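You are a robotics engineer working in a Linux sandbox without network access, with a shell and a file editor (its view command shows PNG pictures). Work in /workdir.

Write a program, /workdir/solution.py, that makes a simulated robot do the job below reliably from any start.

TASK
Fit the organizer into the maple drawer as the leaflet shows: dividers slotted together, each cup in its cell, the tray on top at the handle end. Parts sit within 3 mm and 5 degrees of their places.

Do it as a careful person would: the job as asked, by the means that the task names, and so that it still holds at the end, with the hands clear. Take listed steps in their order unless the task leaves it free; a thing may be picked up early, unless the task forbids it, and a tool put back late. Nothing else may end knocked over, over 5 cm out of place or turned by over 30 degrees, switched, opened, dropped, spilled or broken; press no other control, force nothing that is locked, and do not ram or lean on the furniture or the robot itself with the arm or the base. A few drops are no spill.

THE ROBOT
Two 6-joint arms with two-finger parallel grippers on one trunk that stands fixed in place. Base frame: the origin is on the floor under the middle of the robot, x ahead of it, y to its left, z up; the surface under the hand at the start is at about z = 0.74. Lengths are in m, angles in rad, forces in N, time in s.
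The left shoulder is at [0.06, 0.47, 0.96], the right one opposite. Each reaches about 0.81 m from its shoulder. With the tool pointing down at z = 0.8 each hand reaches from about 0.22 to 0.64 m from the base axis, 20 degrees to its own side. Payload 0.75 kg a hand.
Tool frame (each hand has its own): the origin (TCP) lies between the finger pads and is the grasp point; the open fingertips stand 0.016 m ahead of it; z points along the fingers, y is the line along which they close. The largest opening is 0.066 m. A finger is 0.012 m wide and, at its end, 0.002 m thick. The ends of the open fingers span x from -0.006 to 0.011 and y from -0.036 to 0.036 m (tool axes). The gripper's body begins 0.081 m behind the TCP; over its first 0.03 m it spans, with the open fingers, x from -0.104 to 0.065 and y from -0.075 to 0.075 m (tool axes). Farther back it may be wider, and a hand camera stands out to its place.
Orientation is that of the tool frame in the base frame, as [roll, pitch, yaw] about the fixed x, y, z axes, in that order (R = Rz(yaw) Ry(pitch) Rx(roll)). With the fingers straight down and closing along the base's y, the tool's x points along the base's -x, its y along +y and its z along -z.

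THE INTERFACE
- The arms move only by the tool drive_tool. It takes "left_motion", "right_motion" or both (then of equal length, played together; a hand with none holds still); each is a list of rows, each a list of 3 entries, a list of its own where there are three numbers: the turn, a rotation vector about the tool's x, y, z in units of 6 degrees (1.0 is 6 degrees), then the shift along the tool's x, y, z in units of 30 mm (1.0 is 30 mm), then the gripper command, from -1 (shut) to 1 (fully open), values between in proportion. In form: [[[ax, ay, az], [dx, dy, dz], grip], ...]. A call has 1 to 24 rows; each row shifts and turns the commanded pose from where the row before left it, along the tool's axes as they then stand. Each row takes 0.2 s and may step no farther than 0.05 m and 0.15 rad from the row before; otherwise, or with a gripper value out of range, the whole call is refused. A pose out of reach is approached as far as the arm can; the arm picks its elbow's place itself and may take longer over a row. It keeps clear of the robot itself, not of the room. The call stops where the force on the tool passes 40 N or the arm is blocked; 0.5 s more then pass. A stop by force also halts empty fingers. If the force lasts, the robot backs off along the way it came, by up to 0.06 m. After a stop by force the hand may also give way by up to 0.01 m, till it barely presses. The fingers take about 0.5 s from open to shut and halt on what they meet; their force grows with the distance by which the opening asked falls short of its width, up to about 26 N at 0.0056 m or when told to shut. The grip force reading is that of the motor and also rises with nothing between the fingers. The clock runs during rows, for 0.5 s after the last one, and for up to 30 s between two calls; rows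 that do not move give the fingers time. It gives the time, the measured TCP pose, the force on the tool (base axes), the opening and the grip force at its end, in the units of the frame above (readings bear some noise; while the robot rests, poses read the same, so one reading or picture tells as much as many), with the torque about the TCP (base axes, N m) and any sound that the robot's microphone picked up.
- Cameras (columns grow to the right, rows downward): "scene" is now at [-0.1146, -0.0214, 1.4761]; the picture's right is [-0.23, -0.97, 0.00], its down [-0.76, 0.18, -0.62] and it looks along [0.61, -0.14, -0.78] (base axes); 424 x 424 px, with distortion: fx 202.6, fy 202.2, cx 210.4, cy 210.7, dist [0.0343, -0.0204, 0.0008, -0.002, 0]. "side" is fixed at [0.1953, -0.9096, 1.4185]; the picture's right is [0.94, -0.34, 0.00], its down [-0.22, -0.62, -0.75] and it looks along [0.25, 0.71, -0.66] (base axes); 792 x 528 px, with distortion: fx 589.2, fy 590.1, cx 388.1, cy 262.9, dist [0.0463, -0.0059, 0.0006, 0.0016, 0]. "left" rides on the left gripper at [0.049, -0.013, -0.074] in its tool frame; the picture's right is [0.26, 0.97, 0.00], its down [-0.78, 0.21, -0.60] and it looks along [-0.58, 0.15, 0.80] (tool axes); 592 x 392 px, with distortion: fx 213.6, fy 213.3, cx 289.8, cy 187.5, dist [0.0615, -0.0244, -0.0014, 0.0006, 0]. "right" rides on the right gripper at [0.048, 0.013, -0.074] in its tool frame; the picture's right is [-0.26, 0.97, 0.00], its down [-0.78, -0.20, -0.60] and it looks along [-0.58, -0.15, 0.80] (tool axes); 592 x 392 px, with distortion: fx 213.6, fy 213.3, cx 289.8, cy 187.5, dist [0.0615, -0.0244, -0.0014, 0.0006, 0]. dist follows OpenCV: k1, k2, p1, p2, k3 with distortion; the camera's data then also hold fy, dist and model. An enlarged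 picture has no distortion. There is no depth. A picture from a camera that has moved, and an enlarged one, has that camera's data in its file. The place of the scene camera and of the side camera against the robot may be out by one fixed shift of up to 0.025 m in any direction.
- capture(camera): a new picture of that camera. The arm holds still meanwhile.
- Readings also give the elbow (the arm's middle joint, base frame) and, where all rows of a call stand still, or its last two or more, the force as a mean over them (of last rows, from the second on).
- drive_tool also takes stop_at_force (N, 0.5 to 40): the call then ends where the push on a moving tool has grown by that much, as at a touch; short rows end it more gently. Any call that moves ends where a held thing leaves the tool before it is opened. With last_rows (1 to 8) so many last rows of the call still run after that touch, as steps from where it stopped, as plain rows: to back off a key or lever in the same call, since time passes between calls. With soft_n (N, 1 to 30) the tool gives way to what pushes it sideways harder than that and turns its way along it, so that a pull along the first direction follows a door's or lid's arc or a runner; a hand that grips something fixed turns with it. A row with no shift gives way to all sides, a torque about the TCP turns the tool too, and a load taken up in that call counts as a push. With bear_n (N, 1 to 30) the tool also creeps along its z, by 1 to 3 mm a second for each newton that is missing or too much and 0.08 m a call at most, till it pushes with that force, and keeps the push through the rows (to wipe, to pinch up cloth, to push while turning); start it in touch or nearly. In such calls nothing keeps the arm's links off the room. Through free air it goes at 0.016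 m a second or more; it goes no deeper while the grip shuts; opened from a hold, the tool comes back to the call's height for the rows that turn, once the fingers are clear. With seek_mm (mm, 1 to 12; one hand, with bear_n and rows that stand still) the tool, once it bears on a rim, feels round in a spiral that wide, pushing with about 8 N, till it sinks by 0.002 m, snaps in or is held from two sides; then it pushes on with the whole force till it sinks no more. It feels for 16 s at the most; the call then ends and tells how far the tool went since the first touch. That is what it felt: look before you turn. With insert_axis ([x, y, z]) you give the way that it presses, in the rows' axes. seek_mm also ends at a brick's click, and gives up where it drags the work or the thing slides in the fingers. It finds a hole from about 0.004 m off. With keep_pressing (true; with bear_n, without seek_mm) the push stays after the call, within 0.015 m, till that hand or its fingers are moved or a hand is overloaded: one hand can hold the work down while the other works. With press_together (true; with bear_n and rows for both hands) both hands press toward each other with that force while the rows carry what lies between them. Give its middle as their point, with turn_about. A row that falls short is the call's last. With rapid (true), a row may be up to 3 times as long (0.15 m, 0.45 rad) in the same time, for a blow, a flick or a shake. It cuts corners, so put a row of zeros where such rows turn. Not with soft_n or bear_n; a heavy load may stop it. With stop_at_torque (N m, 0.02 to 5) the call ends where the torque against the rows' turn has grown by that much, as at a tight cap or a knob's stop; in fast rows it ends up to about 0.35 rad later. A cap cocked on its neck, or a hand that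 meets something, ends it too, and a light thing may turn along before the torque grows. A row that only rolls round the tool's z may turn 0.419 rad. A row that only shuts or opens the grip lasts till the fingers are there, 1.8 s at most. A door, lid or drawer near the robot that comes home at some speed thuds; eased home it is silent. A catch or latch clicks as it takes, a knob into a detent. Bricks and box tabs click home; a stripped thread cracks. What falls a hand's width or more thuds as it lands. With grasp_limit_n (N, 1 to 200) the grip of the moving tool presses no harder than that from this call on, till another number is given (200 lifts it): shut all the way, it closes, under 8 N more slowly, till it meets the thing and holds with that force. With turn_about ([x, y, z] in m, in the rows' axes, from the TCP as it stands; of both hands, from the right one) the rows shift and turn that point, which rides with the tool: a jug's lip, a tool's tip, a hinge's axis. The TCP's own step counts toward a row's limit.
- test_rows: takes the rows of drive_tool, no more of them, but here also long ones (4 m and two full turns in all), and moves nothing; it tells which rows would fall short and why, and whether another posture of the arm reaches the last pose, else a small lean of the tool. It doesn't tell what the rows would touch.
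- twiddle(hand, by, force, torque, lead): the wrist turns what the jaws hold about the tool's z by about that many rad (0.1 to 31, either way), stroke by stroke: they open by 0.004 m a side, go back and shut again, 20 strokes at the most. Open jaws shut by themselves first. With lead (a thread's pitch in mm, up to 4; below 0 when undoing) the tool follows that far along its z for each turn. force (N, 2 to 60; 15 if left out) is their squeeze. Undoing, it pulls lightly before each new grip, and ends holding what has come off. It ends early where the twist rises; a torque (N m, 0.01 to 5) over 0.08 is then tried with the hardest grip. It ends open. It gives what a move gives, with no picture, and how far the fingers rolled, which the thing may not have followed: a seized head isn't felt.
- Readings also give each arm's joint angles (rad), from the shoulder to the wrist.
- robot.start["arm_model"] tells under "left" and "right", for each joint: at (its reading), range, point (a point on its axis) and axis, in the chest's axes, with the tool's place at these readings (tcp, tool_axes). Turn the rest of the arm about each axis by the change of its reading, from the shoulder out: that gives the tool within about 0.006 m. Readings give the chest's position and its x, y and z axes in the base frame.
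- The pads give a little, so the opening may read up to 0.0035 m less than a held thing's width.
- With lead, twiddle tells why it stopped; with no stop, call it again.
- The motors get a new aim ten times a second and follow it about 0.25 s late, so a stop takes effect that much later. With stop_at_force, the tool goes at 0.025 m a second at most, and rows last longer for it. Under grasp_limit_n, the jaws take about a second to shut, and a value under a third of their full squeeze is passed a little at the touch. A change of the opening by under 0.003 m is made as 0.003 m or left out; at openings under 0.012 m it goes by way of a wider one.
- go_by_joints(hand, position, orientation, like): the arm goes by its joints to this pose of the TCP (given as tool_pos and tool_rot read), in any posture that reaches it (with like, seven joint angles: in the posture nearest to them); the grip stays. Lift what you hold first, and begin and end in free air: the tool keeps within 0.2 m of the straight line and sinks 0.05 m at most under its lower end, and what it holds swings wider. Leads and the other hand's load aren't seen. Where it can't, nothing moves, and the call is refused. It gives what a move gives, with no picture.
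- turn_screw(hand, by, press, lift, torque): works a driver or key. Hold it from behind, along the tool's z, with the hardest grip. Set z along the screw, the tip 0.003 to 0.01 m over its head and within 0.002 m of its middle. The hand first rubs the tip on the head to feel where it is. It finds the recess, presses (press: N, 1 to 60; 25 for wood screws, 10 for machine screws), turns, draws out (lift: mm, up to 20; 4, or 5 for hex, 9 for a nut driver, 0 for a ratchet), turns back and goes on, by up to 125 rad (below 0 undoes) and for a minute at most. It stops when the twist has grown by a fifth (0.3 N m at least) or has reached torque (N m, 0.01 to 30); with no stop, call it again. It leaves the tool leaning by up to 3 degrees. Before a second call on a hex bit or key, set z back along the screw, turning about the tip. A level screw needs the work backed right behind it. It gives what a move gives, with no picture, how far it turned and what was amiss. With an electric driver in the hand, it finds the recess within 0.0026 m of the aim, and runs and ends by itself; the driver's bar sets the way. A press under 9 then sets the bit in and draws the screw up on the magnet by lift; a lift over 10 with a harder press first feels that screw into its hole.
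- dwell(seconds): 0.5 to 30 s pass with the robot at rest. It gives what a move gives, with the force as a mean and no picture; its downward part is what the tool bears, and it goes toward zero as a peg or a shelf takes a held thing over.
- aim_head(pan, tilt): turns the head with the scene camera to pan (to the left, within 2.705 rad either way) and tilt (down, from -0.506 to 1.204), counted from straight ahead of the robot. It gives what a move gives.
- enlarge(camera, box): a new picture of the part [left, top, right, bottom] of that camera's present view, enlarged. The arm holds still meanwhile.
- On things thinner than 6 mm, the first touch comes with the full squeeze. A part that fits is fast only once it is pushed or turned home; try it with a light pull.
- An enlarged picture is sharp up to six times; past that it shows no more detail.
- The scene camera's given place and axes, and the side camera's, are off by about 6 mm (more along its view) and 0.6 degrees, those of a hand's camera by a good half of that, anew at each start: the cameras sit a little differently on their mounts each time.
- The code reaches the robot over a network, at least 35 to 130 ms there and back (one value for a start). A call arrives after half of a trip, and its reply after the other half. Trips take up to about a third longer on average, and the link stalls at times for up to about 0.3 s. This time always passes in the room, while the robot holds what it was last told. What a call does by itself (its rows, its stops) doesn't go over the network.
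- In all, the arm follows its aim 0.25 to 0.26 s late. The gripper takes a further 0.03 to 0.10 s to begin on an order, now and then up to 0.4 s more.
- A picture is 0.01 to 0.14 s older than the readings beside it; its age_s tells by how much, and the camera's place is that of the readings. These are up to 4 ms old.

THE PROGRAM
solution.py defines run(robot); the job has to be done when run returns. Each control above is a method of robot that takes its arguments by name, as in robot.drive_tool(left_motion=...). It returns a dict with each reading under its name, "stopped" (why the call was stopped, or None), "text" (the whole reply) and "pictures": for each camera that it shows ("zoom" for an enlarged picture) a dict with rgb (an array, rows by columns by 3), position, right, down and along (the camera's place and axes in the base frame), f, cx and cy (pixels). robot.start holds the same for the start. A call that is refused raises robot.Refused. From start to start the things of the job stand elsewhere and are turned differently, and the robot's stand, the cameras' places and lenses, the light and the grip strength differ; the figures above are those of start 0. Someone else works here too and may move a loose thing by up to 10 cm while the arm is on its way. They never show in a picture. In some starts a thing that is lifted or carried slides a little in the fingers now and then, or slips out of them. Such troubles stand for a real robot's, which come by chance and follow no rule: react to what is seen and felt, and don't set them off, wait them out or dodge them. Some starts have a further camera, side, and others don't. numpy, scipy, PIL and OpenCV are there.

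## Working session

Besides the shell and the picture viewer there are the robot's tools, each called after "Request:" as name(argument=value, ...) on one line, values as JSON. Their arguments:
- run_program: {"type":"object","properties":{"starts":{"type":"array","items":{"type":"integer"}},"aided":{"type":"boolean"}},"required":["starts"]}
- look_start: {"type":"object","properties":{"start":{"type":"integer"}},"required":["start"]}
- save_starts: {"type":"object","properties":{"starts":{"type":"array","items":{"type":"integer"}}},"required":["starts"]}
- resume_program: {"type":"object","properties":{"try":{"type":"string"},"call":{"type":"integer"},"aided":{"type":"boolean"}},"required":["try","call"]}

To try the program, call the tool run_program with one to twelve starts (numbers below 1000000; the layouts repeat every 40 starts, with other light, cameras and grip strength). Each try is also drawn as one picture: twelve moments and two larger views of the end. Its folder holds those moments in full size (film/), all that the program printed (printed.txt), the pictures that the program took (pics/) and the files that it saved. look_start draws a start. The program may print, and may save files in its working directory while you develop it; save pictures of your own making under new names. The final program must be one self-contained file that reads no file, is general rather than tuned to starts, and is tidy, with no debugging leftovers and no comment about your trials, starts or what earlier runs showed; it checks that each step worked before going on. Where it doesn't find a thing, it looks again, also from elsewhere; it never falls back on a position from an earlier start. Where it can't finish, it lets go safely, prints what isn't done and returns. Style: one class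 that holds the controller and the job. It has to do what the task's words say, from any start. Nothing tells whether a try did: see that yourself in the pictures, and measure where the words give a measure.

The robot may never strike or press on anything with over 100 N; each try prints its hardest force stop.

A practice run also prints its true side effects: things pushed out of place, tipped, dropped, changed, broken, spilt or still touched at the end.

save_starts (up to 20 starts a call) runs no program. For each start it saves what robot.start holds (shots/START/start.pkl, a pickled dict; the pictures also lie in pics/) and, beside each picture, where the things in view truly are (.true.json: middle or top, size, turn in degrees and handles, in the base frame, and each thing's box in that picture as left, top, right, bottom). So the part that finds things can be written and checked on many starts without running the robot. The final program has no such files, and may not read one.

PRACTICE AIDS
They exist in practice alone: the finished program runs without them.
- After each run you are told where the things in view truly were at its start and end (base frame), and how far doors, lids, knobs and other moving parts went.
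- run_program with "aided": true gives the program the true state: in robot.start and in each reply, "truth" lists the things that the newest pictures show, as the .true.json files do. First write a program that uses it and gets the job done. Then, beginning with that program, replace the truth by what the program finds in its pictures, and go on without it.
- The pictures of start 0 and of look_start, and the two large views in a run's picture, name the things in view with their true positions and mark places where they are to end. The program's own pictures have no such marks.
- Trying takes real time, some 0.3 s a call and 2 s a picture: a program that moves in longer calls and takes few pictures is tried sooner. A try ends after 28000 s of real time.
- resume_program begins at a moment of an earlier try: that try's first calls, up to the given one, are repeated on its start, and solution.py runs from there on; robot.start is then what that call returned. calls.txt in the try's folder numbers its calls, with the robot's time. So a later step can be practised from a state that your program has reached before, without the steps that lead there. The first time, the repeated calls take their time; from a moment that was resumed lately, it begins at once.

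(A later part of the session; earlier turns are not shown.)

Request:
run_program(starts=[223,211,216,233,234,235,236,237,238,239,240,242])

```text
start 223: the program ran to its end; ended at 844 s after 546 calls; force stops 0; side effects: none; picture: runs/029_start223/film.png
truly, at the start (base frame, m): maple drawer case middle [0.457, -0.015, 0.79], turned -90.0 degrees; long divider middle [0.472, 0.402, 0.766], turned -24.0 degrees; cross divider middle [0.437, 0.326, 0.766], turned -24.0 degrees; long divider middle [0.455, 0.364, 0.766], turned -24.0 degrees; cross divider middle [0.42, 0.287, 0.766], turned -24.0 degrees; blue organizer cup middle [0.527, -0.272, 0.776], turned 51.0 degrees; white organizer cup middle [0.355, -0.287, 0.776], turned -113.0 degrees; sliding top tray middle [0.483, -0.422, 0.756], turned -73.0 degrees; divider board middle [0.446, 0.345, 0.75], turned -114.0 degrees; cup board middle [0.49, -0.331, 0.743], turned -86.0 degrees
truly, at the end (base frame, m): maple drawer case middle [0.458, -0.016, 0.79], turned -90.0 degrees; long divider middle [0.492, -0.043, 0.768], turned -90.0 degrees; cross divider middle [0.458, -0.063, 0.768], turned -1.0 degrees; long divider middle [0.423, -0.043, 0.768], turned -91.0 degrees; cross divider middle [0.456, -0.129, 0.768], turned 0.0 degrees; blue organizer cup middle [0.387, -0.095, 0.778], turned -180.0 degrees; white organizer cup middle [0.525, -0.098, 0.778], turned 0.0 degrees; sliding top tray middle [0.457, 0.057, 0.799], turned 90.0 degrees; divider board middle [0.446, 0.344, 0.75], turned -114.0 degrees; cup board middle [0.49, -0.331, 0.743], turned -86.0 degrees
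Every part is in its place.
real 1966 cpu 260 calls 546 sim 843.8

start 211: the program ran to its end; ended at 996 s after 634 calls; force stops 0; side effects: none; picture: runs/029_start211/film.png
truly, at the start (base frame, m): maple drawer case middle [0.598, -0.096, 0.79], turned -94.0 degrees; long divider middle [0.526, 0.298, 0.766], turned -4.0 degrees; cross divider middle [0.521, 0.214, 0.766], turned -4.0 degrees; long divider middle [0.523, 0.256, 0.766], turned -4.0 degrees; cross divider middle [0.518, 0.172, 0.766], turned -4.0 degrees; blue organizer cup middle [0.672, -0.39, 0.776], turned -87.0 degrees; white organizer cup middle [0.4, -0.335, 0.773], turned -95.0 degrees; sliding top tray middle [0.62, -0.482, 0.757], turned 90.0 degrees; divider board middle [0.522, 0.235, 0.75], turned -94.0 degrees
truly, at the end (base frame, m): maple drawer case middle [0.599, -0.096, 0.79], turned -94.0 degrees; long divider middle [0.632, -0.126, 0.768], turned -94.0 degrees; cross divider middle [0.595, -0.144, 0.768], turned 176.0 degrees; long divider middle [0.562, -0.121, 0.768], turned -94.0 degrees; cross divider middle [0.591, -0.209, 0.768], turned 176.0 degrees; blue organizer cup middle [0.524, -0.171, 0.778], turned -95.0 degrees; white organizer cup middle [0.663, -0.182, 0.778], turned 86.0 degrees; sliding top tray middle [0.605, -0.023, 0.799], turned 86.0 degrees; divider board middle [0.522, 0.235, 0.75], turned -94.0 degrees; cup board middle [0.573, -0.425, 0.743], turned -93.0 degrees
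Every part is in its place.
real 2284 cpu 290 calls 634 sim 996.1

start 216: the program ran to its end; ended at 957 s after 622 calls; force stops 0; side effects: none; picture: runs/029_start216/film.png
truly, at the start (base frame, m): maple drawer case middle [0.489, -0.113, 0.79], turned -91.0 degrees; long divider middle [0.532, 0.273, 0.766], turned 2.0 degrees; cross divider middle [0.535, 0.189, 0.766], turned 2.0 degrees; long divider middle [0.534, 0.231, 0.766], turned 2.0 degrees; cross divider middle [0.537, 0.147, 0.766], turned 2.0 degrees; blue organizer cup middle [0.644, -0.362, 0.776], turned 103.0 degrees; white organizer cup middle [0.427, -0.403, 0.775], turned 120.0 degrees; sliding top tray middle [0.547, -0.533, 0.757], turned -99.0 degrees; divider board middle [0.535, 0.21, 0.75], turned -88.0 degrees
truly, at the end (base frame, m): maple drawer case middle [0.49, -0.113, 0.79], turned -90.0 degrees; long divider middle [0.525, -0.14, 0.768], turned -91.0 degrees; cross divider middle [0.489, -0.161, 0.768], turned 180.0 degrees; long divider middle [0.455, -0.14, 0.768], turned -91.0 degrees; cross divider middle [0.489, -0.225, 0.768], turned 0.0 degrees; blue organizer cup middle [0.421, -0.192, 0.778], turned -90.0 degrees; white organizer cup middle [0.558, -0.193, 0.778], turned 0.0 degrees; sliding top tray middle [0.491, -0.04, 0.799], turned -90.0 degrees; divider board middle [0.535, 0.21, 0.75], turned -88.0 degrees; cup board middle [0.594, -0.451, 0.743], turned -82.0 degrees
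Every part is in its place.
real 2268 cpu 326 calls 622 sim 956.9

start 233: the program ran to its end; ended at 1069 s after 692 calls; force stops 0; side effects: none; picture: runs/029_start233/film.png
truly, at the start (base frame, m): maple drawer case middle [0.577, -0.061, 0.79], turned -82.0 degrees; long divider middle [0.564, 0.346, 0.766], turned 9.0 degrees; cross divider middle [0.578, 0.263, 0.766], turned 9.0 degrees; long divider middle [0.571, 0.305, 0.766], turned 9.0 degrees; cross divider middle [0.584, 0.222, 0.766], turned 9.0 degrees; blue organizer cup middle [0.69, -0.407, 0.776], turned -99.0 degrees; white organizer cup middle [0.531, -0.363, 0.776], turned 100.0 degrees; sliding top tray middle [0.522, -0.48, 0.757], turned -105.0 degrees; divider board middle [0.574, 0.284, 0.75], turned -81.0 degrees
truly, at the end (base frame, m): maple drawer case middle [0.556, -0.069, 0.79], turned -83.0 degrees; long divider middle [0.594, -0.092, 0.768], turned -83.0 degrees; cross divider middle [0.562, -0.116, 0.768], turned -173.0 degrees; long divider middle [0.524, -0.101, 0.768], turned -83.0 degrees; cross divider middle [0.569, -0.181, 0.768], turned -173.0 degrees; blue organizer cup middle [0.497, -0.157, 0.778], turned -83.0 degrees; white organizer cup middle [0.635, -0.141, 0.778], turned -173.0 degrees; sliding top tray middle [0.548, 0.002, 0.799], turned -82.0 degrees; cup board middle [0.534, -0.435, 0.743], turned -105.0 degrees; divider board middle [0.574, 0.284, 0.75], turned -81.0 degrees
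Every part is in its place.
real 2350 cpu 296 calls 692 sim 1068.4

start 234: the program ran to its end; ended at 875 s after 563 calls; force stops 0; side effects: none; picture: runs/029_start234/film.png
truly, at the start (base frame, m): maple drawer case middle [0.5, -0.037, 0.79], turned -179.0 degrees; long divider middle [0.509, 0.435, 0.766], turned 11.0 degrees; cross divider middle [0.525, 0.352, 0.766], turned 11.0 degrees; long divider middle [0.517, 0.394, 0.766], turned 11.0 degrees; cross divider middle [0.533, 0.311, 0.766], turned 11.0 degrees; blue organizer cup middle [0.595, -0.26, 0.776], turned -131.0 degrees; white organizer cup middle [0.438, -0.227, 0.776], turned 176.0 degrees; sliding top tray middle [0.531, -0.391, 0.757], turned -133.0 degrees; cup board middle [0.53, -0.313, 0.743], turned -102.0 degrees; divider board middle [0.521, 0.373, 0.75], turned -79.0 degrees
truly, at the end (base frame, m): maple drawer case middle [0.5, -0.037, 0.79], turned -179.0 degrees; long divider middle [0.473, -0.073, 0.768], turned -179.0 degrees; cross divider middle [0.452, -0.038, 0.768], turned -89.0 degrees; long divider middle [0.471, -0.003, 0.768], turned -179.0 degrees; cross divider middle [0.387, -0.04, 0.768], turned -89.0 degrees; blue organizer cup middle [0.419, 0.03, 0.778], turned -89.0 degrees; white organizer cup middle [0.422, -0.107, 0.778], turned 91.0 degrees; sliding top tray middle [0.572, -0.035, 0.799], turned -179.0 degrees; divider board middle [0.521, 0.373, 0.75], turned -79.0 degrees; cup board middle [0.53, -0.313, 0.743], turned -102.0 degrees
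Every part is in its place.
real 2030 cpu 294 calls 563 sim 874.7

start 235: the program ran to its end; ended at 903 s after 589 calls; force stops 0; side effects: none; picture: runs/029_start235/film.png
truly, at the start (base frame, m): maple drawer case middle [0.411, -0.07, 0.79], turned -98.0 degrees; long divider middle [0.462, 0.344, 0.766], turned -15.0 degrees; cross divider middle [0.44, 0.263, 0.766], turned -15.0 degrees; long divider middle [0.451, 0.303, 0.766], turned -15.0 degrees; cross divider middle [0.429, 0.222, 0.766], turned -15.0 degrees; blue organizer cup middle [0.561, -0.376, 0.776], turned 9.0 degrees; white organizer cup middle [0.428, -0.32, 0.776], turned 176.0 degrees; sliding top tray middle [0.509, -0.477, 0.757], turned -117.0 degrees; divider board middle [0.445, 0.283, 0.75], turned -105.0 degrees; cup board middle [0.512, -0.408, 0.743], turned -98.0 degrees
truly, at the end (base frame, m): maple drawer case middle [0.412, -0.071, 0.79], turned -98.0 degrees; long divider middle [0.444, -0.103, 0.768], turned -98.0 degrees; cross divider middle [0.406, -0.118, 0.768], turned 172.0 degrees; long divider middle [0.374, -0.093, 0.768], turned -98.0 degrees; cross divider middle [0.397, -0.182, 0.768], turned 172.0 degrees; blue organizer cup middle [0.333, -0.14, 0.778], turned 83.0 degrees; white organizer cup middle [0.471, -0.161, 0.778], turned -97.0 degrees; sliding top tray middle [0.422, 0.001, 0.799], turned 82.0 degrees; divider board middle [0.445, 0.283, 0.75], turned -105.0 degrees; cup board middle [0.512, -0.408, 0.743], turned -98.0 degrees
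Every part is in its place.
real 2050 cpu 277 calls 589 sim 902.4

start 236: the program ran to its end; ended at 1046 s after 687 calls; force stops 0; side effects: none; picture: runs/029_start236/film.png
truly, at the start (base frame, m): maple drawer case middle [0.519, 0.0, 0.79], turned -83.0 degrees; long divider middle [0.543, 0.379, 0.766], turned 1.0 degrees; cross divider middle [0.545, 0.295, 0.766], turned 1.0 degrees; long divider middle [0.544, 0.337, 0.766], turned 1.0 degrees; cross divider middle [0.546, 0.253, 0.766], turned 1.0 degrees; blue organizer cup middle [0.562, -0.252, 0.775], turned -114.0 degrees; white organizer cup middle [0.42, -0.27, 0.776], turned -144.0 degrees; sliding top tray middle [0.534, -0.439, 0.756], turned 65.0 degrees; divider board middle [0.544, 0.316, 0.75], turned -89.0 degrees; cup board middle [0.545, -0.345, 0.743], turned -90.0 degrees
truly, at the end (base frame, m): maple drawer case middle [0.518, 0.001, 0.79], turned -83.0 degrees; long divider middle [0.556, -0.022, 0.768], turned -83.0 degrees; cross divider middle [0.523, -0.046, 0.768], turned -173.0 degrees; long divider middle [0.486, -0.03, 0.768], turned -83.0 degrees; cross divider middle [0.532, -0.11, 0.768], turned -173.0 degrees; blue organizer cup middle [0.459, -0.087, 0.778], turned -83.0 degrees; white organizer cup middle [0.596, -0.07, 0.778], turned 97.0 degrees; sliding top tray middle [0.51, 0.073, 0.799], turned 97.0 degrees; divider board middle [0.544, 0.317, 0.75], turned -89.0 degrees; cup board middle [0.545, -0.345, 0.743], turned -90.0 degrees
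Every part is in its place.
real 2413 cpu 306 calls 687 sim 1045.6

start 237: the program ran to its end; ended at 969 s after 616 calls; force stops 0; side effects: none; picture: runs/029_start237/film.png
truly, at the start (base frame, m): maple drawer case middle [0.452, -0.148, 0.79], turned -177.0 degrees; long divider middle [0.508, 0.318, 0.766], turned 2.0 degrees; cross divider middle [0.511, 0.234, 0.766], turned 2.0 degrees; long divider middle [0.509, 0.276, 0.766], turned 2.0 degrees; cross divider middle [0.512, 0.192, 0.766], turned 2.0 degrees; blue organizer cup middle [0.569, -0.354, 0.776], turned -98.0 degrees; white organizer cup middle [0.357, -0.421, 0.776], turned 78.0 degrees; sliding top tray middle [0.512, -0.477, 0.757], turned -117.0 degrees; cup board middle [0.422, -0.399, 0.743], turned -87.0 degrees; divider board middle [0.51, 0.255, 0.75], turned -88.0 degrees
truly, at the end (base frame, m): maple drawer case middle [0.452, -0.148, 0.79], turned -177.0 degrees; long divider middle [0.426, -0.184, 0.768], turned -177.0 degrees; cross divider middle [0.405, -0.151, 0.768], turned 93.0 degrees; long divider middle [0.423, -0.114, 0.768], turned -177.0 degrees; cross divider middle [0.339, -0.153, 0.768], turned -87.0 degrees; blue organizer cup middle [0.37, -0.083, 0.778], turned 92.0 degrees; white organizer cup middle [0.375, -0.221, 0.778], turned -88.0 degrees; sliding top tray middle [0.525, -0.144, 0.799], turned -177.0 degrees; cup board middle [0.422, -0.399, 0.743], turned -87.0 degrees; divider board middle [0.51, 0.253, 0.75], turned -87.0 degrees
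second cross divider: it has turned too far in the fingers
second cross divider: it has turned too far in the fingers
Every part is in its place.
real 2256 cpu 317 calls 616 sim 969.2

start 238: the program ran to its end; ended at 1317 s after 839 calls; force stops 0; side effects: none; picture: runs/029_start238/film.png
truly, at the start (base frame, m): maple drawer case middle [0.585, -0.049, 0.79], turned -94.0 degrees; long divider middle [0.576, 0.339, 0.766], turned 1.0 degrees; cross divider middle [0.577, 0.255, 0.766], turned 1.0 degrees; long divider middle [0.577, 0.297, 0.766], turned 1.0 degrees; cross divider middle [0.578, 0.213, 0.766], turned 1.0 degrees; blue organizer cup middle [0.639, -0.332, 0.775], turned 59.0 degrees; white organizer cup middle [0.527, -0.352, 0.775], turned 99.0 degrees; sliding top tray middle [0.623, -0.473, 0.757], turned -88.0 degrees; divider board middle [0.577, 0.276, 0.75], turned -89.0 degrees
truly, at the end (base frame, m): maple drawer case middle [0.585, -0.049, 0.79], turned -94.0 degrees; long divider middle [0.618, -0.078, 0.768], turned -94.0 degrees; cross divider middle [0.582, -0.096, 0.768], turned 176.0 degrees; long divider middle [0.549, -0.074, 0.768], turned -94.0 degrees; cross divider middle [0.578, -0.161, 0.768], turned 176.0 degrees; blue organizer cup middle [0.511, -0.122, 0.778], turned -3.0 degrees; white organizer cup middle [0.649, -0.132, 0.778], turned -4.0 degrees; sliding top tray middle [0.589, 0.023, 0.799], turned 86.0 degrees; divider board middle [0.577, 0.277, 0.75], turned -90.0 degrees; cup board middle [0.573, -0.439, 0.743], turned -81.0 degrees
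second cross divider: it slipped out of the fingers
white cup: it has turned too far in the fingers
white cup: it has turned too far in the fingers
Every part is in its place.
real 2947 cpu 355 calls 839 sim 1316.4

start 239: the program ran to its end; ended at 1079 s after 618 calls; force stops 0; side effects: none; picture: runs/029_start239/film.png
truly, at the start (base frame, m): maple drawer case middle [0.477, -0.064, 0.79], turned -89.0 degrees; long divider middle [0.42, 0.351, 0.766], turned 24.0 degrees; cross divider middle [0.454, 0.274, 0.766], turned 24.0 degrees; long divider middle [0.437, 0.312, 0.766], turned 24.0 degrees; cross divider middle [0.471, 0.235, 0.766], turned 24.0 degrees; blue organizer cup middle [0.594, -0.37, 0.776], turned 8.0 degrees; white organizer cup middle [0.403, -0.313, 0.776], turned 3.0 degrees; sliding top tray middle [0.466, -0.445, 0.757], turned -93.0 degrees; divider board middle [0.446, 0.293, 0.75], turned -66.0 degrees
truly, at the end (base frame, m): maple drawer case middle [0.476, -0.063, 0.79], turned -89.0 degrees; long divider middle [0.512, -0.09, 0.768], turned -89.0 degrees; cross divider middle [0.478, -0.111, 0.768], turned 2.0 degrees; long divider middle [0.442, -0.092, 0.768], turned -88.0 degrees; cross divider middle [0.479, -0.175, 0.768], turned -178.0 degrees; blue organizer cup middle [0.41, -0.145, 0.778], turned 1.0 degrees; white organizer cup middle [0.549, -0.141, 0.778], turned -178.0 degrees; sliding top tray middle [0.475, 0.009, 0.799], turned 91.0 degrees; divider board middle [0.445, 0.294, 0.75], turned -67.0 degrees; cup board middle [0.469, -0.398, 0.743], turned -93.0 degrees
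Every part is in its place.
real 2616 cpu 426 calls 618 sim 1078.3

start 240: the program ran to its end; ended at 974 s after 619 calls; force stops 0; side effects: none; picture: runs/029_start240/film.png
truly, at the start (base frame, m): maple drawer case middle [0.45, -0.177, 0.79], turned 90.0 degrees; long divider middle [0.455, 0.25, 0.766], turned 19.0 degrees; cross divider middle [0.482, 0.17, 0.766], turned 19.0 degrees; long divider middle [0.469, 0.21, 0.766], turned 19.0 degrees; cross divider middle [0.496, 0.131, 0.766], turned 19.0 degrees; blue organizer cup middle [0.582, -0.431, 0.776], turned -43.0 degrees; white organizer cup middle [0.344, -0.465, 0.776], turned 14.0 degrees; sliding top tray middle [0.469, -0.547, 0.757], turned -86.0 degrees; divider board middle [0.476, 0.19, 0.75], turned -71.0 degrees; cup board middle [0.466, -0.5, 0.743], turned -86.0 degrees
truly, at the end (base frame, m): maple drawer case middle [0.449, -0.177, 0.79], turned 90.0 degrees; long divider middle [0.414, -0.15, 0.768], turned 90.0 degrees; cross divider middle [0.45, -0.13, 0.768], turned 180.0 degrees; long divider middle [0.484, -0.15, 0.768], turned 90.0 degrees; cross divider middle [0.45, -0.065, 0.768], turned 180.0 degrees; blue organizer cup middle [0.518, -0.097, 0.778], turned -1.0 degrees; white organizer cup middle [0.38, -0.098, 0.778], turned 180.0 degrees; sliding top tray middle [0.449, -0.25, 0.799], turned -90.0 degrees; cup board middle [0.466, -0.5, 0.743], turned -86.0 degrees; divider board middle [0.474, 0.193, 0.75], turned -71.0 degrees
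Every part is in its place.
real 2235 cpu 306 calls 619 sim 973.2

start 242: the program ran to its end; ended at 1091 s after 709 calls; force stops 0; side effects: none; picture: runs/029_start242/film.png
truly, at the start (base frame, m): maple drawer case middle [0.554, -0.025, 0.79], turned -92.0 degrees; long divider middle [0.529, 0.346, 0.766], turned -4.0 degrees; cross divider middle [0.524, 0.262, 0.766], turned -4.0 degrees; long divider middle [0.526, 0.304, 0.766], turned -4.0 degrees; cross divider middle [0.521, 0.22, 0.766], turned -4.0 degrees; blue organizer cup middle [0.697, -0.342, 0.775], turned -168.0 degrees; white organizer cup middle [0.522, -0.291, 0.776], turned -39.0 degrees; sliding top tray middle [0.615, -0.435, 0.757], turned -98.0 degrees; divider board middle [0.525, 0.283, 0.75], turned -94.0 degrees; cup board middle [0.54, -0.359, 0.743], turned -89.0 degrees
truly, at the end (base frame, m): maple drawer case middle [0.554, -0.025, 0.79], turned -92.0 degrees; long divider middle [0.588, -0.053, 0.768], turned -92.0 degrees; cross divider middle [0.553, -0.072, 0.768], turned 178.0 degrees; long divider middle [0.518, -0.051, 0.768], turned -92.0 degrees; cross divider middle [0.549, -0.137, 0.768], turned 178.0 degrees; blue organizer cup middle [0.481, -0.101, 0.778], turned 178.0 degrees; white organizer cup middle [0.62, -0.106, 0.778], turned -92.0 degrees; sliding top tray middle [0.557, 0.048, 0.799], turned 88.0 degrees; divider board middle [0.525, 0.284, 0.75], turned -94.0 degrees; cup board middle [0.54, -0.359, 0.743], turned -89.0 degrees
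blue cup: the blue cup isn't where it was
blue cup: no way to carry it
Every part is in its place.
real 2484 cpu 308 calls 709 sim 1090.8
```

```bash
cd /workdir && cat dev/end.py | head -40; tail -2 dev/ends.txt 2>/dev/null || tail -2 ends.txt
cat > /tmp/e029.txt <<'EOF'
223|458 -16 -90|492 -43 768 -90|458 -63 768 -1|423 -43 768 -91|456 -129 768 0|387 -95 778 -180|525 -98 778 0|457 57 799 90
211|599 -96 -94|632 -126 768 -94|595 -144 768 176|562 -121 768 -94|591 -209 768 176|524 -171 778 -95|663 -182 778 86|605 -23 799 86
216|490 -113 -90|525 -140 768 -91|489 -161 768 180|455 -140 768 -91|489 -225 768 0|421 -192 778 -90|558 -193 778 0|491 -40 799 -90
233|556 -69 -83|594 -92 768 -83|562 -116 768 -173|524 -101 768 -83|569 -181 768 -173|497 -157 778 -83|635 -141 778 -173|548 2 799 -82
234|500 -37 -179|473 -73 768 -179|452 -38 768 -89|471 -3 768 -179|387 -40 768 -89|419 30 778 -89|422 -107 778 91|572 -35 799 -179
235|412 -71 -98|444 -103 768 -98|406 -118 768 172|374 -93 768 -98|397 -182 768 172|333 -140 778 83|471 -161 778 -97|422 1 799 82
236|518 1 -83|556 -22 768 -83|523 -46 768 -173|486 -30 768 -83|532 -110 768 -173|459 -87 778 -83|596 -70 778 97|510 73 799 97
237|452 -148 -177|426 -184 768 -177|405 -151 768 93|423 -114 768 -177|339 -153 768 -87|370 -83 778 92|375 -221 778 -88|525 -144 799 -177
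238|585 -49 -94|618 -78 768 -94|582 -96 768 176|549 -74 768 -94|578 -161 768 176|511 -122 778 -3|649 -132 778 -4|589 23 799 86
239|476 -63 -89|512 -90 768 -89|478 -111 768 2|442 -92 768 -88|479 -175 768 -178|410 -145 778 1|549 -141 778 -178|475 9 799 91
240|449 -177 90|414 -150 768 90|450 -130 768 180|484 -150 768 90|450 -65 768 180|518 -97 778 -1|380 -98 778 180|449 -250 799 -90
242|554 -25 -92|588 -53 768 -92|553 -72 768 178|518 -51 768 -92|549 -137 768 178|481 -101 778 178|620 -106 778 -92|557 48 799 88
EOF
python dev/end.py < /tmp/e029.txt
```

```text
# end.py < lines: start | drawer x y yaw | long x y z yaw ... in the order L C L C blue white tray
import sys, numpy as np
W={'L':[(27.5,35,768,0,360),(27.5,-35,768,0,360)],'C':[(47.5,0,768,90,180),(112.5,0,768,90,180)],'B':[(80,-69,778,0,90)],'W':[(80,69,778,0,90)],'T':[(-72.5,0,799,0,180)]}
for line in sys.stdin:
    if not line.strip(): continue
    p=[q.split() for q in line.split('|')]; s=p[0][0]; d=np.array(p[1],float); parts=[(k,np.array(v,float)) for k,v in zip('LCLCBWT',p[2:])]
    def errs(c,yaw):
        a=np.radians(yaw); R=np.array([[np.cos(a),np.sin(a)],[-np.sin(a),np.cos(a)]]); out=[]
        for k,v in parts:
            l=R@(v[:2]-c); w=min(W[k],key=lambda w:np.hypot(*(l-w[:2])))
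            out.append((k,l-w[:2],v[2]-w[2],(v[3]-yaw-w[3]+w[4]/2)%w[4]-w[4]/2))
        return out
    G=[(d[:2]+[x,y],d[2]+t) for x in np.linspace(-.5,.5,5) for y in np.linspace(-.5,.5,5) for t in np.linspace(-.5,.5,11)]
    best=min(G,key=lambda g:sum((e[1]**2).sum() for e in errs(*g)[:4]))
    E=errs(*best); ok=all(np.hypot(np.hypot(*e[1]),e[2])<3 and abs(e[3])<5 for e in E)
    print(s,'OK  ' if ok else 'FAIL',' '.join(f'{k}:{np.hypot(np.hypot(*e),z):.1f}/{t:.0f}' for k,e,z,t in E))
231|495 -38 177|466 -71 768 177|448 -35 768 -93|470 -1 768 176|383 -31 768 87|420 36 778 -95|412 -102 778 -4|567 -41 799 -3
232|540 -74 -92|574 -102 768 -92|539 -122 768 178|504 -100 768 -92|537 -187 768 178|468 -151 778 178|605 -157 778 -1|543 0 799 -92
223 OK   L:0.8/0 C:0.7/-0 L:0.5/-0 C:1.1/0 B:1.1/0 W:2.0/0 T:1.4/0
211 OK   L:0.5/0 C:0.5/0 L:0.5/0 C:0.3/0 B:0.6/-1 W:1.3/0 T:1.7/0
216 OK   L:0.6/-0 C:1.0/0 L:0.2/-0 C:0.2/0 B:0.7/0 W:0.5/0 T:0.4/0
233 OK   L:0.4/0 C:0.7/0 L:0.4/0 C:0.3/0 B:0.1/0 W:1.3/0 T:1.2/1
234 OK   L:0.2/-0 C:0.4/-0 L:0.2/-0 C:0.0/-0 B:1.2/-0 W:1.4/-0 T:0.5/-0
235 OK   L:0.6/-0 C:0.2/-0 L:0.2/-0 C:0.2/-0 B:0.5/1 W:1.9/1 T:0.5/-0
236 OK   L:0.5/-0 C:0.5/-0 L:0.5/-0 C:0.5/-0 B:0.2/-0 W:0.5/-0 T:1.6/-0
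237 OK   L:0.2/0 C:1.0/0 L:0.3/0 C:0.6/0 B:1.1/-1 W:0.5/-1 T:0.9/0
238 OK   L:0.3/-0 C:0.1/-0 L:0.6/-0 C:0.2/-0 B:2.2/0 W:0.6/-0 T:1.0/-0
239 OK   L:0.2/-0 C:0.4/1 L:0.4/1 C:0.8/1 B:0.5/-0 W:1.7/1 T:0.4/-0
240 OK   L:0.4/0 C:0.6/0 L:0.4/0 C:0.0/0 B:1.3/-0 W:1.3/0 T:0.6/0
242 OK   L:0.4/0 C:0.7/0 L:0.5/0 C:0.5/0 B:1.1/0 W:1.3/0 T:0.3/0
```

```bash
cd /workdir && cut -c1-200 runs/029_start237/dev.txt | grep -v ' mv \|jaws\|travel' | sed -n '/INSTALL \[.second cross/,/INSTALL \[.white/p'
```

```text
[307] INSTALL ['second cross divider'] t=558.6
[312]   look 2.7s slr rack:88/88/96 scd:93/90/84 = 0.89 [452, 457] inn [-0.  -1.   0.   0.   0.   0.1]  
[312] PLAN second cross divider 0.6s cost 2.7 left tip [-50.   0.  17.] z [ 0.42  0.   -0.91] w 6 z 0.008
[312] GRASP ['second cross divider', 'left'] t=571.2
[317]   look 4.1s slr rack:71/81/92 scd:76/74/88 = 0.80 [332, 332] inn [ 0.1  0.  -0.   0.  -0.   0. ]  
[321]   look 1.3s slr rack:74/78/91 scd:71/82/78 = 0.80 [304, 303] inn [-0.1  0.1  0.   0.  -0.  -0. ]  
[325]   look 3.8s slr rack:72/71/92 scd:75/63/65 = 0.77 [278, 278] inn [-0.  -0.1 -0.   0.  -0.  -0. ]  
[330]   look 1.2s slr scd:65/59/75 = 0.66 [74, 74] inn [ 0.2  0.3 -0.3  0.4  0.2  0.3]  
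[330] PLAN second cross divider 0.0s cost 1.3 left tip [-50.   0.  17.] z [ 0.43 -0.01 -0.9 ] w 0 z 0.008
[330] PUT ['second cross divider'] t=590.7
[336]   look 3.0s slr scd:81/42/76 D:86/89/87 = 0.65 [437, 434] inn [-0.1 -0.1  0.6 -0.2 -0.2  0. ]  rel [ -5.    0.2 113.   -0.3   0.5   0.5] sd [0.2 0.2 0.3 0.2 0.2 0.1] 
[336] PRINT second cross divider: it has turned too far in the fingers
[336] INSTALL ['second cross divider'] t=599.7
[343]   look 1.2s slr scd:78/81/91 = 0.83 [59, 57] inn [-0.4 -0.2  0.1 -0.1  0.2 -0. ]  
[343] PLAN second cross divider 0.0s cost 1.4 left tip [-50.   0.  16.] z [ 0.43 -0.   -0.9 ] w 0 z 0.008
[343] PUT ['second cross divider'] t=612.6
[349]   look 3.9s slr scd:83/35/77 D:87/89/84 = 0.63 [428, 434] inn [-0.2  0.1 -0.5 -0.1  0.   0.1]  rel [  0.4   0.6 115.7   0.1   0.2   0.2] sd [0.2 0.2 0.3 0.2 0.2 0.1] 
[349] PRINT second cross divider: it has turned too far in the fingers
[349] INSTALL ['second cross divider'] t=622.5
[354]   look 1.3s slr scd:75/49/78 = 0.64 [60, 60] inn [ 0.  -0.2  0.2 -0.1 -0.4 -0.1]  
[354] PLAN second cross divider 1.0s cost 6.0 left tip [-50.   0.  17.] z [ 0.42 -0.   -0.91] w 0 > tip [60.  0. 17.] z [-0.09  0.   -1.  ] w 6 at [ 0.45 -0.01  0.91]
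[354] HAND_OVER ['second cross divider'] t=631.7
[358]   look 0.7s slr scd:80/60/74 = 0.70 [74, 73] inn [-0.3  0.1 -0.  -0.1  0.2  0.1]  
[358] GRASP ['second cross divider', 'right'] t=635.5
[364]   look 0.6s slr scd:78/56/72 = 0.68 [67, 65] inn [ 0.1 -0.  -0.2 -0.  -0.  -0.1]  
[368]   look 0.4s slr scd:78/57/68 = 0.67 [74, 74] inn [ 0.1  0.  -0.2  0.   0.  -0. ]  
[373]   look 0.5s slr scd:77/60/67 = 0.67 [74, 73] inn [-0.1 -0.1  0.3  0.  -0.1 -0. ]  
[381]   look 0.5s slr scd:82/94/72 = 0.81 [99, 99] inn [ 0.8 -0.1  0.1  0.1 -0.3  0.1]  
[381] PLAN second cross divider 0.0s cost 0.0 right tip [61.  0. 15.] z [-0.08 -0.   -1.  ] w 0 z 0.008
[381] PUT ['second cross divider'] t=662.0
[387]   look 1.1s slr scd:87/44/84 D:84/80/82 = 0.81 [372, 374] inn [-0.6 -0.2 -0.3 -0.1  0.2  0.2]  rel [ -0.5   2.5 115.    0.3   0.1  -0.4] sd [0.2 0.3 0.4 0.2 0.3 0.2] 
[387] ENTER ['second cross divider'] t=674.1
[395]   look 1.3s slr scd:79/20/89 D:83/79/90 = 0.79 [316, 324] inn [ 1.1  0.1  0.9 -0.2  0.3 -0.2]  rel [ 0.7  1.  49.3 -0.1  0.7 -0.6] sd [0.2 0.3 0.5 0.2 0.3 0.2] 
[400]   look 1.5s slr scd:81/0/69 D:85/80/93 = 0.72 [295, 306] inn [-0.7  0.4  0.2  0.2  0.1 -0.2]  rel [ 0.8  0.3 27.1  0.4  0.  -0.4] sd [0.2 0.3 0.5 0.2 0.3 0.2] 
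[404]   look 1.1s slr scd:94/0/67 D:85/78/91 = 0.79 [287, 284] inn [-0.3 -0.   0.  -0.   0.1 -0. ]  rel [-0.   0.7 20.  -0.1  0.3 -0.1] sd [0.4 0.3 0.5 0.2 0.4 0.2] 
[408]   look 0.9s slr scd:84/0/69 D:84/77/93 = 0.74 [266, 269] inn [ 0.2  0.2 -0.3  0.2 -0.2 -0.1]  rel [ 0.2  0.7  9.3  0.1 -0.3 -0.2] sd [1.5 0.3 0.5 0.2 0.4 0.2] 
[412]   look 1.6s slr scd:89/0/60 D:85/78/88 = 0.72 [257, 257] inn [ 0.2  0.  -0.1  0.1 -0.2  0. ]  rel [ 0.5  0.5  0.5 -0.1 -0.   0.1] sd [2.2 0.4 0.6 0.3 0.5 0.3] 
[412] LET_GO ['second cross divider', 'drawer'] t=696.6
[416] INSPECT ['second cross divider'] t=708.1
[419]   look 9.9s slr scd:89/87/87 D:92/83/90 = 0.86 [469, 482, 475] inn [-1.   3.4 -1.5  6.6 -0.   0.2]  rel [-0.4  3.9 -0.9  6.5 -0.1  0.3] sd [1.4 0.4 0.5 0.4 0.4 0.3] 
[419] INSTALL ['white cup'] t=708.1
```

```bash
cd /workdir && cut -c1-200 runs/029_start238/dev.txt | grep -v ' mv \|jaws\|travel' | sed -n '/INSTALL \[.second cross/,/INSTALL \[.blue/p'
```

```text
[333] INSTALL ['second cross divider'] t=591.2
[338]   look 5.8s slr rack:86/87/88 scd:93/71/84 = 0.86 [388, 387] inn [-0.   0.2  0.   0.   0.  -0. ]  
[338] PLAN second cross divider 6.6s cost 4.4 left tip [-50.   0.  17.] z [ 0.34  0.   -0.94] w 6 > tip [50.  0. 17.] z [-0.26  0.   -0.97] w 6 at [ 0.31 -0.    0.9 ]
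[338] GRASP ['second cross divider', 'left'] t=602.5
[344]   look 1.3s slr rack:81/82/86 scd:88/63/84 = 0.82 [211, 213] inn [ 0.3  0.1 -0.   0.  -0.  -0. ]  
[348]   look 2.3s slr rack:80/80/82 scd:81/58/71 = 0.79 [185, 184] inn [-0.1  0.  -0.   0.  -0.  -0. ]  
[352]   look 2.5s slr rack:80/76/82 scd:76/57/69 = 0.78 [176, 175] inn [-0.1 -0.   0.   0.   0.   0. ]  
[354] REPLY drive_tool stopped in row 9 (left hand): the held thing left the tool; the commanded pose is now the measured one | []
[354] FORGET ['second cross divider'] t=628.6
[354] PRINT second cross divider: it slipped out of the fingers
[357] INSTALL ['second cross divider'] t=638.1
[361] LOCATE ['second cross divider'] t=640.0
[365]   look 20.9s slr scd:95/80/97 = 0.89 [100, 101, 41, 100, 41, -195, -42, -196, -19, -17, -200, -205, -210, -34, -42, -30, -42, -28, -39, -13, 16, 3, -3, -27, -53] inn [0.55 0.26 0.75]  
[368]   look 0.5s slr scd:96/73/96 = 0.87 [100, 99] inn [-0.  -0.1 -0.2 -0.  -0.  -0. ]  
[368] PLAN second cross divider 2.5s cost 4.7 left tip [-90.   0.  17.] z [ 0.  0. -1.] w 6 > tip [50.  0. 17.] z [-0.34  0.   -0.94] w 6 at [0.33 0.13 0.9 ]
[368] GRASP ['second cross divider', 'left'] t=642.3
[374]   look 0.6s slr scd:83/64/97 = 0.80 [68, 69] inn [-0.  -0.  -0.  -0.1 -0.   0. ]  
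[380]   look 0.4s slr scd:81/62/95 = 0.78 [62, 59] inn [-0.   0.  -0.1 -0.   0.1  0. ]  
[385]   look 1.1s slr scd:62/65/96 = 0.75 [58, 60] inn [ 0.2  0.  -0.1 -0.   0.   0. ]  
[390]   look 1.1s slr scd:84/89/76 = 0.81 [87, 87] inn [ 1.2  0.  -0.1  0.4 -0.  -0.2]  
[390] PLAN second cross divider 0.1s cost 6.0 left tip [-91.  -0.  17.] z [ 0.   -0.01 -1.  ] w 0 > tip [50.  0. 17.] z [-0.34  0.   -0.94] w 6 at [0.33 0.12 0.9 ]
[390] HAND_OVER ['second cross divider'] t=682.4
[396]   look 1.0s slr scd:79/84/95 = 0.85 [102, 102] inn [-2.2 -0.4 -8.1 -0.3  4.8 -0.2]  
[396] GRASP ['second cross divider', 'right'] t=695.7
[402]   look 0.8s slr scd:76/81/42 = 0.65 [71, 68] inn [-0.1  0.1 -0.4 -0.   0.1  0.1]  
[406]   look 0.5s slr scd:72/82/44 = 0.65 [67, 66] inn [ 0.1 -0.1  0.2 -0.1 -0.2 -0.1]  
[410]   look 0.7s slr scd:71/83/46 = 0.66 [58, 59] inn [ 0.   0.1 -0.1  0.2  0.1  0. ]  
[418]   look 1.2s slr scd:82/80/56 = 0.72 [69, 69] inn [ 0.1  0.2 -0.5  0.5 -0.1 -0.1]  
[418] PLAN second cross divider 0.0s cost 0.0 right tip [49. -0. 17.] z [-0.35 -0.01 -0.94] w 0 z 0.008
[418] PUT ['second cross divider'] t=720.5
[423]   look 2.5s slr scd:17/71/25 D:92/93/89 = 0.46 [437, 440] inn [-0.1 -0.1 -0.2 -0.1 -0.2  0. ]  rel [  0.9  -0.7 117.1   0.   -0.7   0.4] sd [0.3 0.3 0.2 0.3 0.2 0.1] 
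[423] ENTER ['second cross divider'] t=727.9
[431]   look 1.6s slr scd:33/67/33 D:91/92/88 = 0.49 [356, 355] inn [ 0.  -0.1 -0.4 -0.   0.8  0.1]  rel [ 0.3  0.2 47.1  0.1  0.6 -0. ] sd [0.3 0.3 0.3 0.4 0.2 0.1] 
[439]   look 2.7s slr scd:0/58/40 D:91/91/91 = 0.47 [349, 354] inn [ 0.   0.1 -0.1  0.3 -0.1  0. ]  rel [-0.6 -1.9 38.9 -0.1  0.3 -0. ] sd [0.3 0.3 0.3 0.4 0.2 0.1] 
[443]   look 2.8s slr scd:25/64/29 D:92/92/90 = 0.45 [366, 368] inn [ 0.1 -0.2 -0.2 -0.1 -0.1 -0. ]  rel [ 0.1 -0.  47.1  0.2 -0.  -0.2] sd [0.3 0.3 0.3 0.4 0.2 0.1] 
[448]   look 3.7s slr scd:0/67/32 D:91/91/89 = 0.47 [342, 342] inn [ 0.3 -0.2  0.6 -0.1 -0.6  0.1]  rel [-0.2 -0.1 32.5 -0.1 -0.5 -0.2] sd [0.4 0.4 0.3 0.4 0.2 0.2] 
[452]   look 1.8s slr scd:0/58/34 D:92/90/93 = 0.45 [345, 343] inn [ 0.1 -0.1  0.2 -0.1  0.1 -0. ]  rel [-0.4 -0.5 24.5  0.2  0.3 -0. ] sd [0.8 0.4 0.3 0.4 0.2 0.3] 
[456]   look 2.3s slr scd:0/64/16 D:91/92/91 = 0.43 [309, 309] inn [-0.6 -0.1  0.1 -0.   0.2  0. ]  rel [-0.7  0.3 10.1  0.1 -0.1 -0. ] sd [1.  0.5 0.4 0.4 0.3 0.3] 
[459]   look 11.9s slr scd:0/88/25 = 0.57 [9, -10, 8, -7, -12, -4, -12, -5, -10, -12, -7, -21, -2, -4, -22, 5, -10, 4, -5, -13, 5, -10, -4, -13, -9, -11, -22, -3, -8, -17, -8, -17, -21, -2, -16, 15, -
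[463]   look 2.6s slr scd:0/85/11 D:91/92/95 = 0.55 [291, 290] inn [ 0.8 -0.2 -0.2 -0.4  0.   0.1]  rel [ 0.  -0.3  2.  -0.3  0.  -0.2] sd [1.  0.5 0.4 0.4 0.4 0.4] 
[463] LET_GO ['second cross divider', 'drawer'] t=778.8
[468] INSPECT ['second cross divider'] t=791.4
[471]   look 2.8s slr scd:73/87/96 D:93/94/97 = 0.88 [542, 544, 541] inn [-0.   0.6 -1.9  0.4 -0.1  0. ]  rel [ 0.   0.3  0.1  0.1 -0.1 -0.2] sd [0.4 0.2 0.1 0.3 0.1 0.1] 
[471] INSTALL ['white cup'] t=791.4
[476]   look 1.0s slr wc:95/96/95 = 0.94 [138, 138] inn [-0.1  0.1  0.1  0.   0.  -0. ]  
[476] PLAN white cup 0.1s cost 2.6 right tip [  0. -12.  50.] z [ 0.    0.57 -0.82] w 56 z 0.008
[476] GRASP ['white cup', 'right'] t=799.6
[480]   look 0.4s slr wc:97/94/98 = 0.95 [143, 144] inn [-0.5  0.3  0.8 -0.  -0.   0. ]  
[484]   look 1.8s slr wc:97/93/99 = 0.95 [147, 147] inn [-0.1  0.   0.1 -0.  -0.   0. ]  
[489]   look 0.5s slr wc:90/93/97 = 0.92 [126, 124] inn [ 0.   0.  -0.  -0.   0.  -0.1]  
[494]   look 0.7s slr wc:84/57/97 = 0.78 [121, 121] inn [ 0.5 -0.9  1.8 -2.  -0.1  0.2]  
[494] PLAN white cup 0.0s cost 0.6 right tip [ -0. -12.  47.] z [ 0.   0.6 -0.8] w 0 z 0.008
[494] PUT ['white cup'] t=817.6
[501]   look 3.8s slr wc:0/71/96 D:94/93/83 = 0.86 [457, 466] inn [ 0.1  0.5  5.   0.2 -0.2 -0.1]  rel [ -0.4  -2.3 117.7  -0.5  -0.6  -0.1] sd [0.3 0.3 0.2 0.3 0.3 0.2] 
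[507]   look 5.7s slr wc:0/82/94 D:91/90/88 = 0.87 [423, 426] inn [ 0.1 -1.6  0.7 -1.6 -0.1 -0.1]  rel [-1.2 -1.6 51.  -2.1  0.  -0.1] sd [0.3 0.3 0.2 0.4 0.3 0.2] 
[507] PRINT white cup: it has turned too far in the fingers
[507] INSTALL ['white cup'] t=841.2
[515]   look 0.8s slr wc:89/49/96 = 0.77 [114, 114] inn [-0.2 -0.9 -0.3 -1.   0.5  0.2]  
[515] PLAN white cup 0.1s cost 8.1 right tip [ -1. -12.  42.] z [ 0.    0.64 -0.77] w 0 z 0.030
[515] PUT ['white cup'] t=863.3
[522]   look 6.2s slr wc:0/80/95 D:93/94/84 = 0.88 [455, 453] inn [-0.3 -2.5  3.3 -3.4  0.2  0.2]  rel [  3.3  -3.4 118.6  -3.8  -0.7  -0.3] sd [0.3 0.2 0.2 0.2 0.3 0.2] 
[528]   look 14.1s slr wc:0/81/86 D:90/90/93 = 0.81 [384, 384] inn [ 0.2 -1.6  0.7 -2.5 -0.2 -0.1]  rel [ 2.7  0.5 51.  -2.6 -0.5 -0.7] sd [0.2 0.2 0.2 0.2 0.2 0.2] 
[528] PRINT white cup: it has turned too far in the fingers
[528] INSTALL ['white cup'] t=888.2
[535]   look 1.6s slr wc:92/27/81 = 0.66 [69, 64] inn [ 0.1 -0.2 -0.3 -0.3 -0.2  0.1]  
[535] PLAN white cup 6.9s cost 20.8 right tip [ -0. -12.  37.] z [ 0.    0.72 -0.7 ] w 0 > tip [ 0.  0. 16.] z [0. 0. 1.] w 53 at [0.36 0.1  0.97]
[535] HAND_OVER ['white cup'] t=905.6
[539]   look 1.1s slr wc:71/69/69 = 0.69 [65, 64] inn [ 0.  -0.1  1.8  0.2 -0.2 -0.2]  
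[539] GRASP ['white cup', 'left'] t=913.5
[543]   look 1.4s slr wc:68/62/56 = 0.61 [27, 26] inn [ 0.5 -0.3  0.2 -0.2 -0.5 -0.2]  
[547]   look 0.6s slr wc:60/62/52 = 0.57 [28, 27] inn [-0.3  0.2 -0.   0.3  0.3  0.3]  
[551]   look 1.1s slr wc:67/47/51 = 0.53 [25, 24] inn [-0.1 -0.5  0.2 -0.4  0.2  0. ]  
[559]   look 0.6s slr wc:68/45/71 = 0.60 [43, 42] inn [ 0.4  0.1 -1.2  0.4 -0.1 -0.1]  
[559] PLAN white cup 0.6s cost 8.9 left tip [-1. -0. 16.] z [-0.    0.01  1.  ] w 0 > tip [  0. -12.  50.] z [ 0.    0.57 -0.82] w 56 at [0.37 0.1  0.98]
[559] HAND_OVER ['white cup'] t=935.9
[563]   look 0.6s slr wc:51/48/66 = 0.54 [32, 32] inn [-0.3  0.   0.2 -0.1  0.3  0.1]  
[563] GRASP ['white cup', 'right'] t=939.0
[568]   look 0.5s slr wc:45/48/62 = 0.51 [25, 26] inn [-0.2  0.1  0.2 -0.1  0.1 -0. ]  
[573]   look 0.5s slr wc:41/48/59 = 0.49 [22, 22] inn [ 0.1  0.  -0.1 -0.1 -0.1  0. ]  
[579]   look 0.4s slr wc:43/53/61 = 0.53 [23, 24] inn [-0.  -0.  -0.1 -0.2  0.  -0. ]  
[586]   look 0.7s slr wc:64/85/65 = 0.71 [48, 49] inn [-0.3  1.3  0.5  0.7  1.   0.1]  
[586] PLAN white cup 0.0s cost 0.3 right tip [ -1. -13.  50.] z [ 0.02  0.57 -0.82] w 0 z 0.008
[586] PUT ['white cup'] t=966.0
[592]   look 1.3s slr wc:0/81/97 D:93/93/84 = 0.87 [468, 468] inn [ 0.5 -0.4 -0.4  0.4 -0.8 -0.1]  rel [ -1.8  -0.6 117.5   0.1  -0.3  -0.3] sd [0.3 0.4 0.2 0.5 0.3 0.2] 
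[601]   look 1.3s slr wc:0/80/96 D:90/90/89 = 0.88 [433, 433] inn [-0.  -0.7  0.3 -0.6 -0.  -0. ]  rel [-0.2 -0.8 49.5 -0.6 -0.1  0.2] sd [0.3 0.4 0.2 0.5 0.3 0.2] 
[605]   look 1.7s slr wc:0/88/96 D:91/91/88 = 0.91 [402, 402] inn [ 0.   0.3 -0.1  0.2 -0.   0. ]  rel [-0.4 -0.2 27.3 -0.4 -0.1  0.2] sd [0.3 0.5 0.2 0.6 0.4 0.2] 
[609]   look 1.7s slr wc:0/100/95 D:92/88/95 = 0.92 [385, 385] inn [-0.  -0.1 -0.1 -0.2  0.  -0. ]  rel [-0.6 -0.6  6.8 -0.5 -0.1  0.3] sd [0.4 0.7 0.3 0.8 0.4 0.2] 
[615]   look 1.9s slr wc:0/67/96 D:90/89/97 = 0.91 [375, 375] inn [-0.   0.1  0.   0.2  0.   0. ]  rel [-1.9  0.3  2.3 -0.1  0.2  0.3] sd [0.4 0.8 0.3 0.9 0.4 0.2] 
[619]   look 3.4s slr wc:0/100/96 D:91/90/96 = 0.93 [380, 379] inn [-0.1 -0.1 -0.  -0.1  0.1  0.1]  rel [-1.  -0.   1.9 -0.3  0.1  0.3] sd [0.4 0.9 0.3 0.9 0.4 0.2] 
[620] LET_GO ['white cup', 'drawer'] t=1010.7
[624] INSPECT ['white cup'] t=1021.6
[627]   look 5.9s slr wc:88/100/83 D:93/94/97 = 0.82 [478, 476, 480] inn [-0.6  0.3 -2.4  0.  -0.1  0.1]  rel [-0.7  0.5 -0.4  0.   0.   0.3] sd [0.3 0.4 0.2 0.3 0.3 0.7] 
[627] INSTALL ['blue cup'] t=1021.6
```

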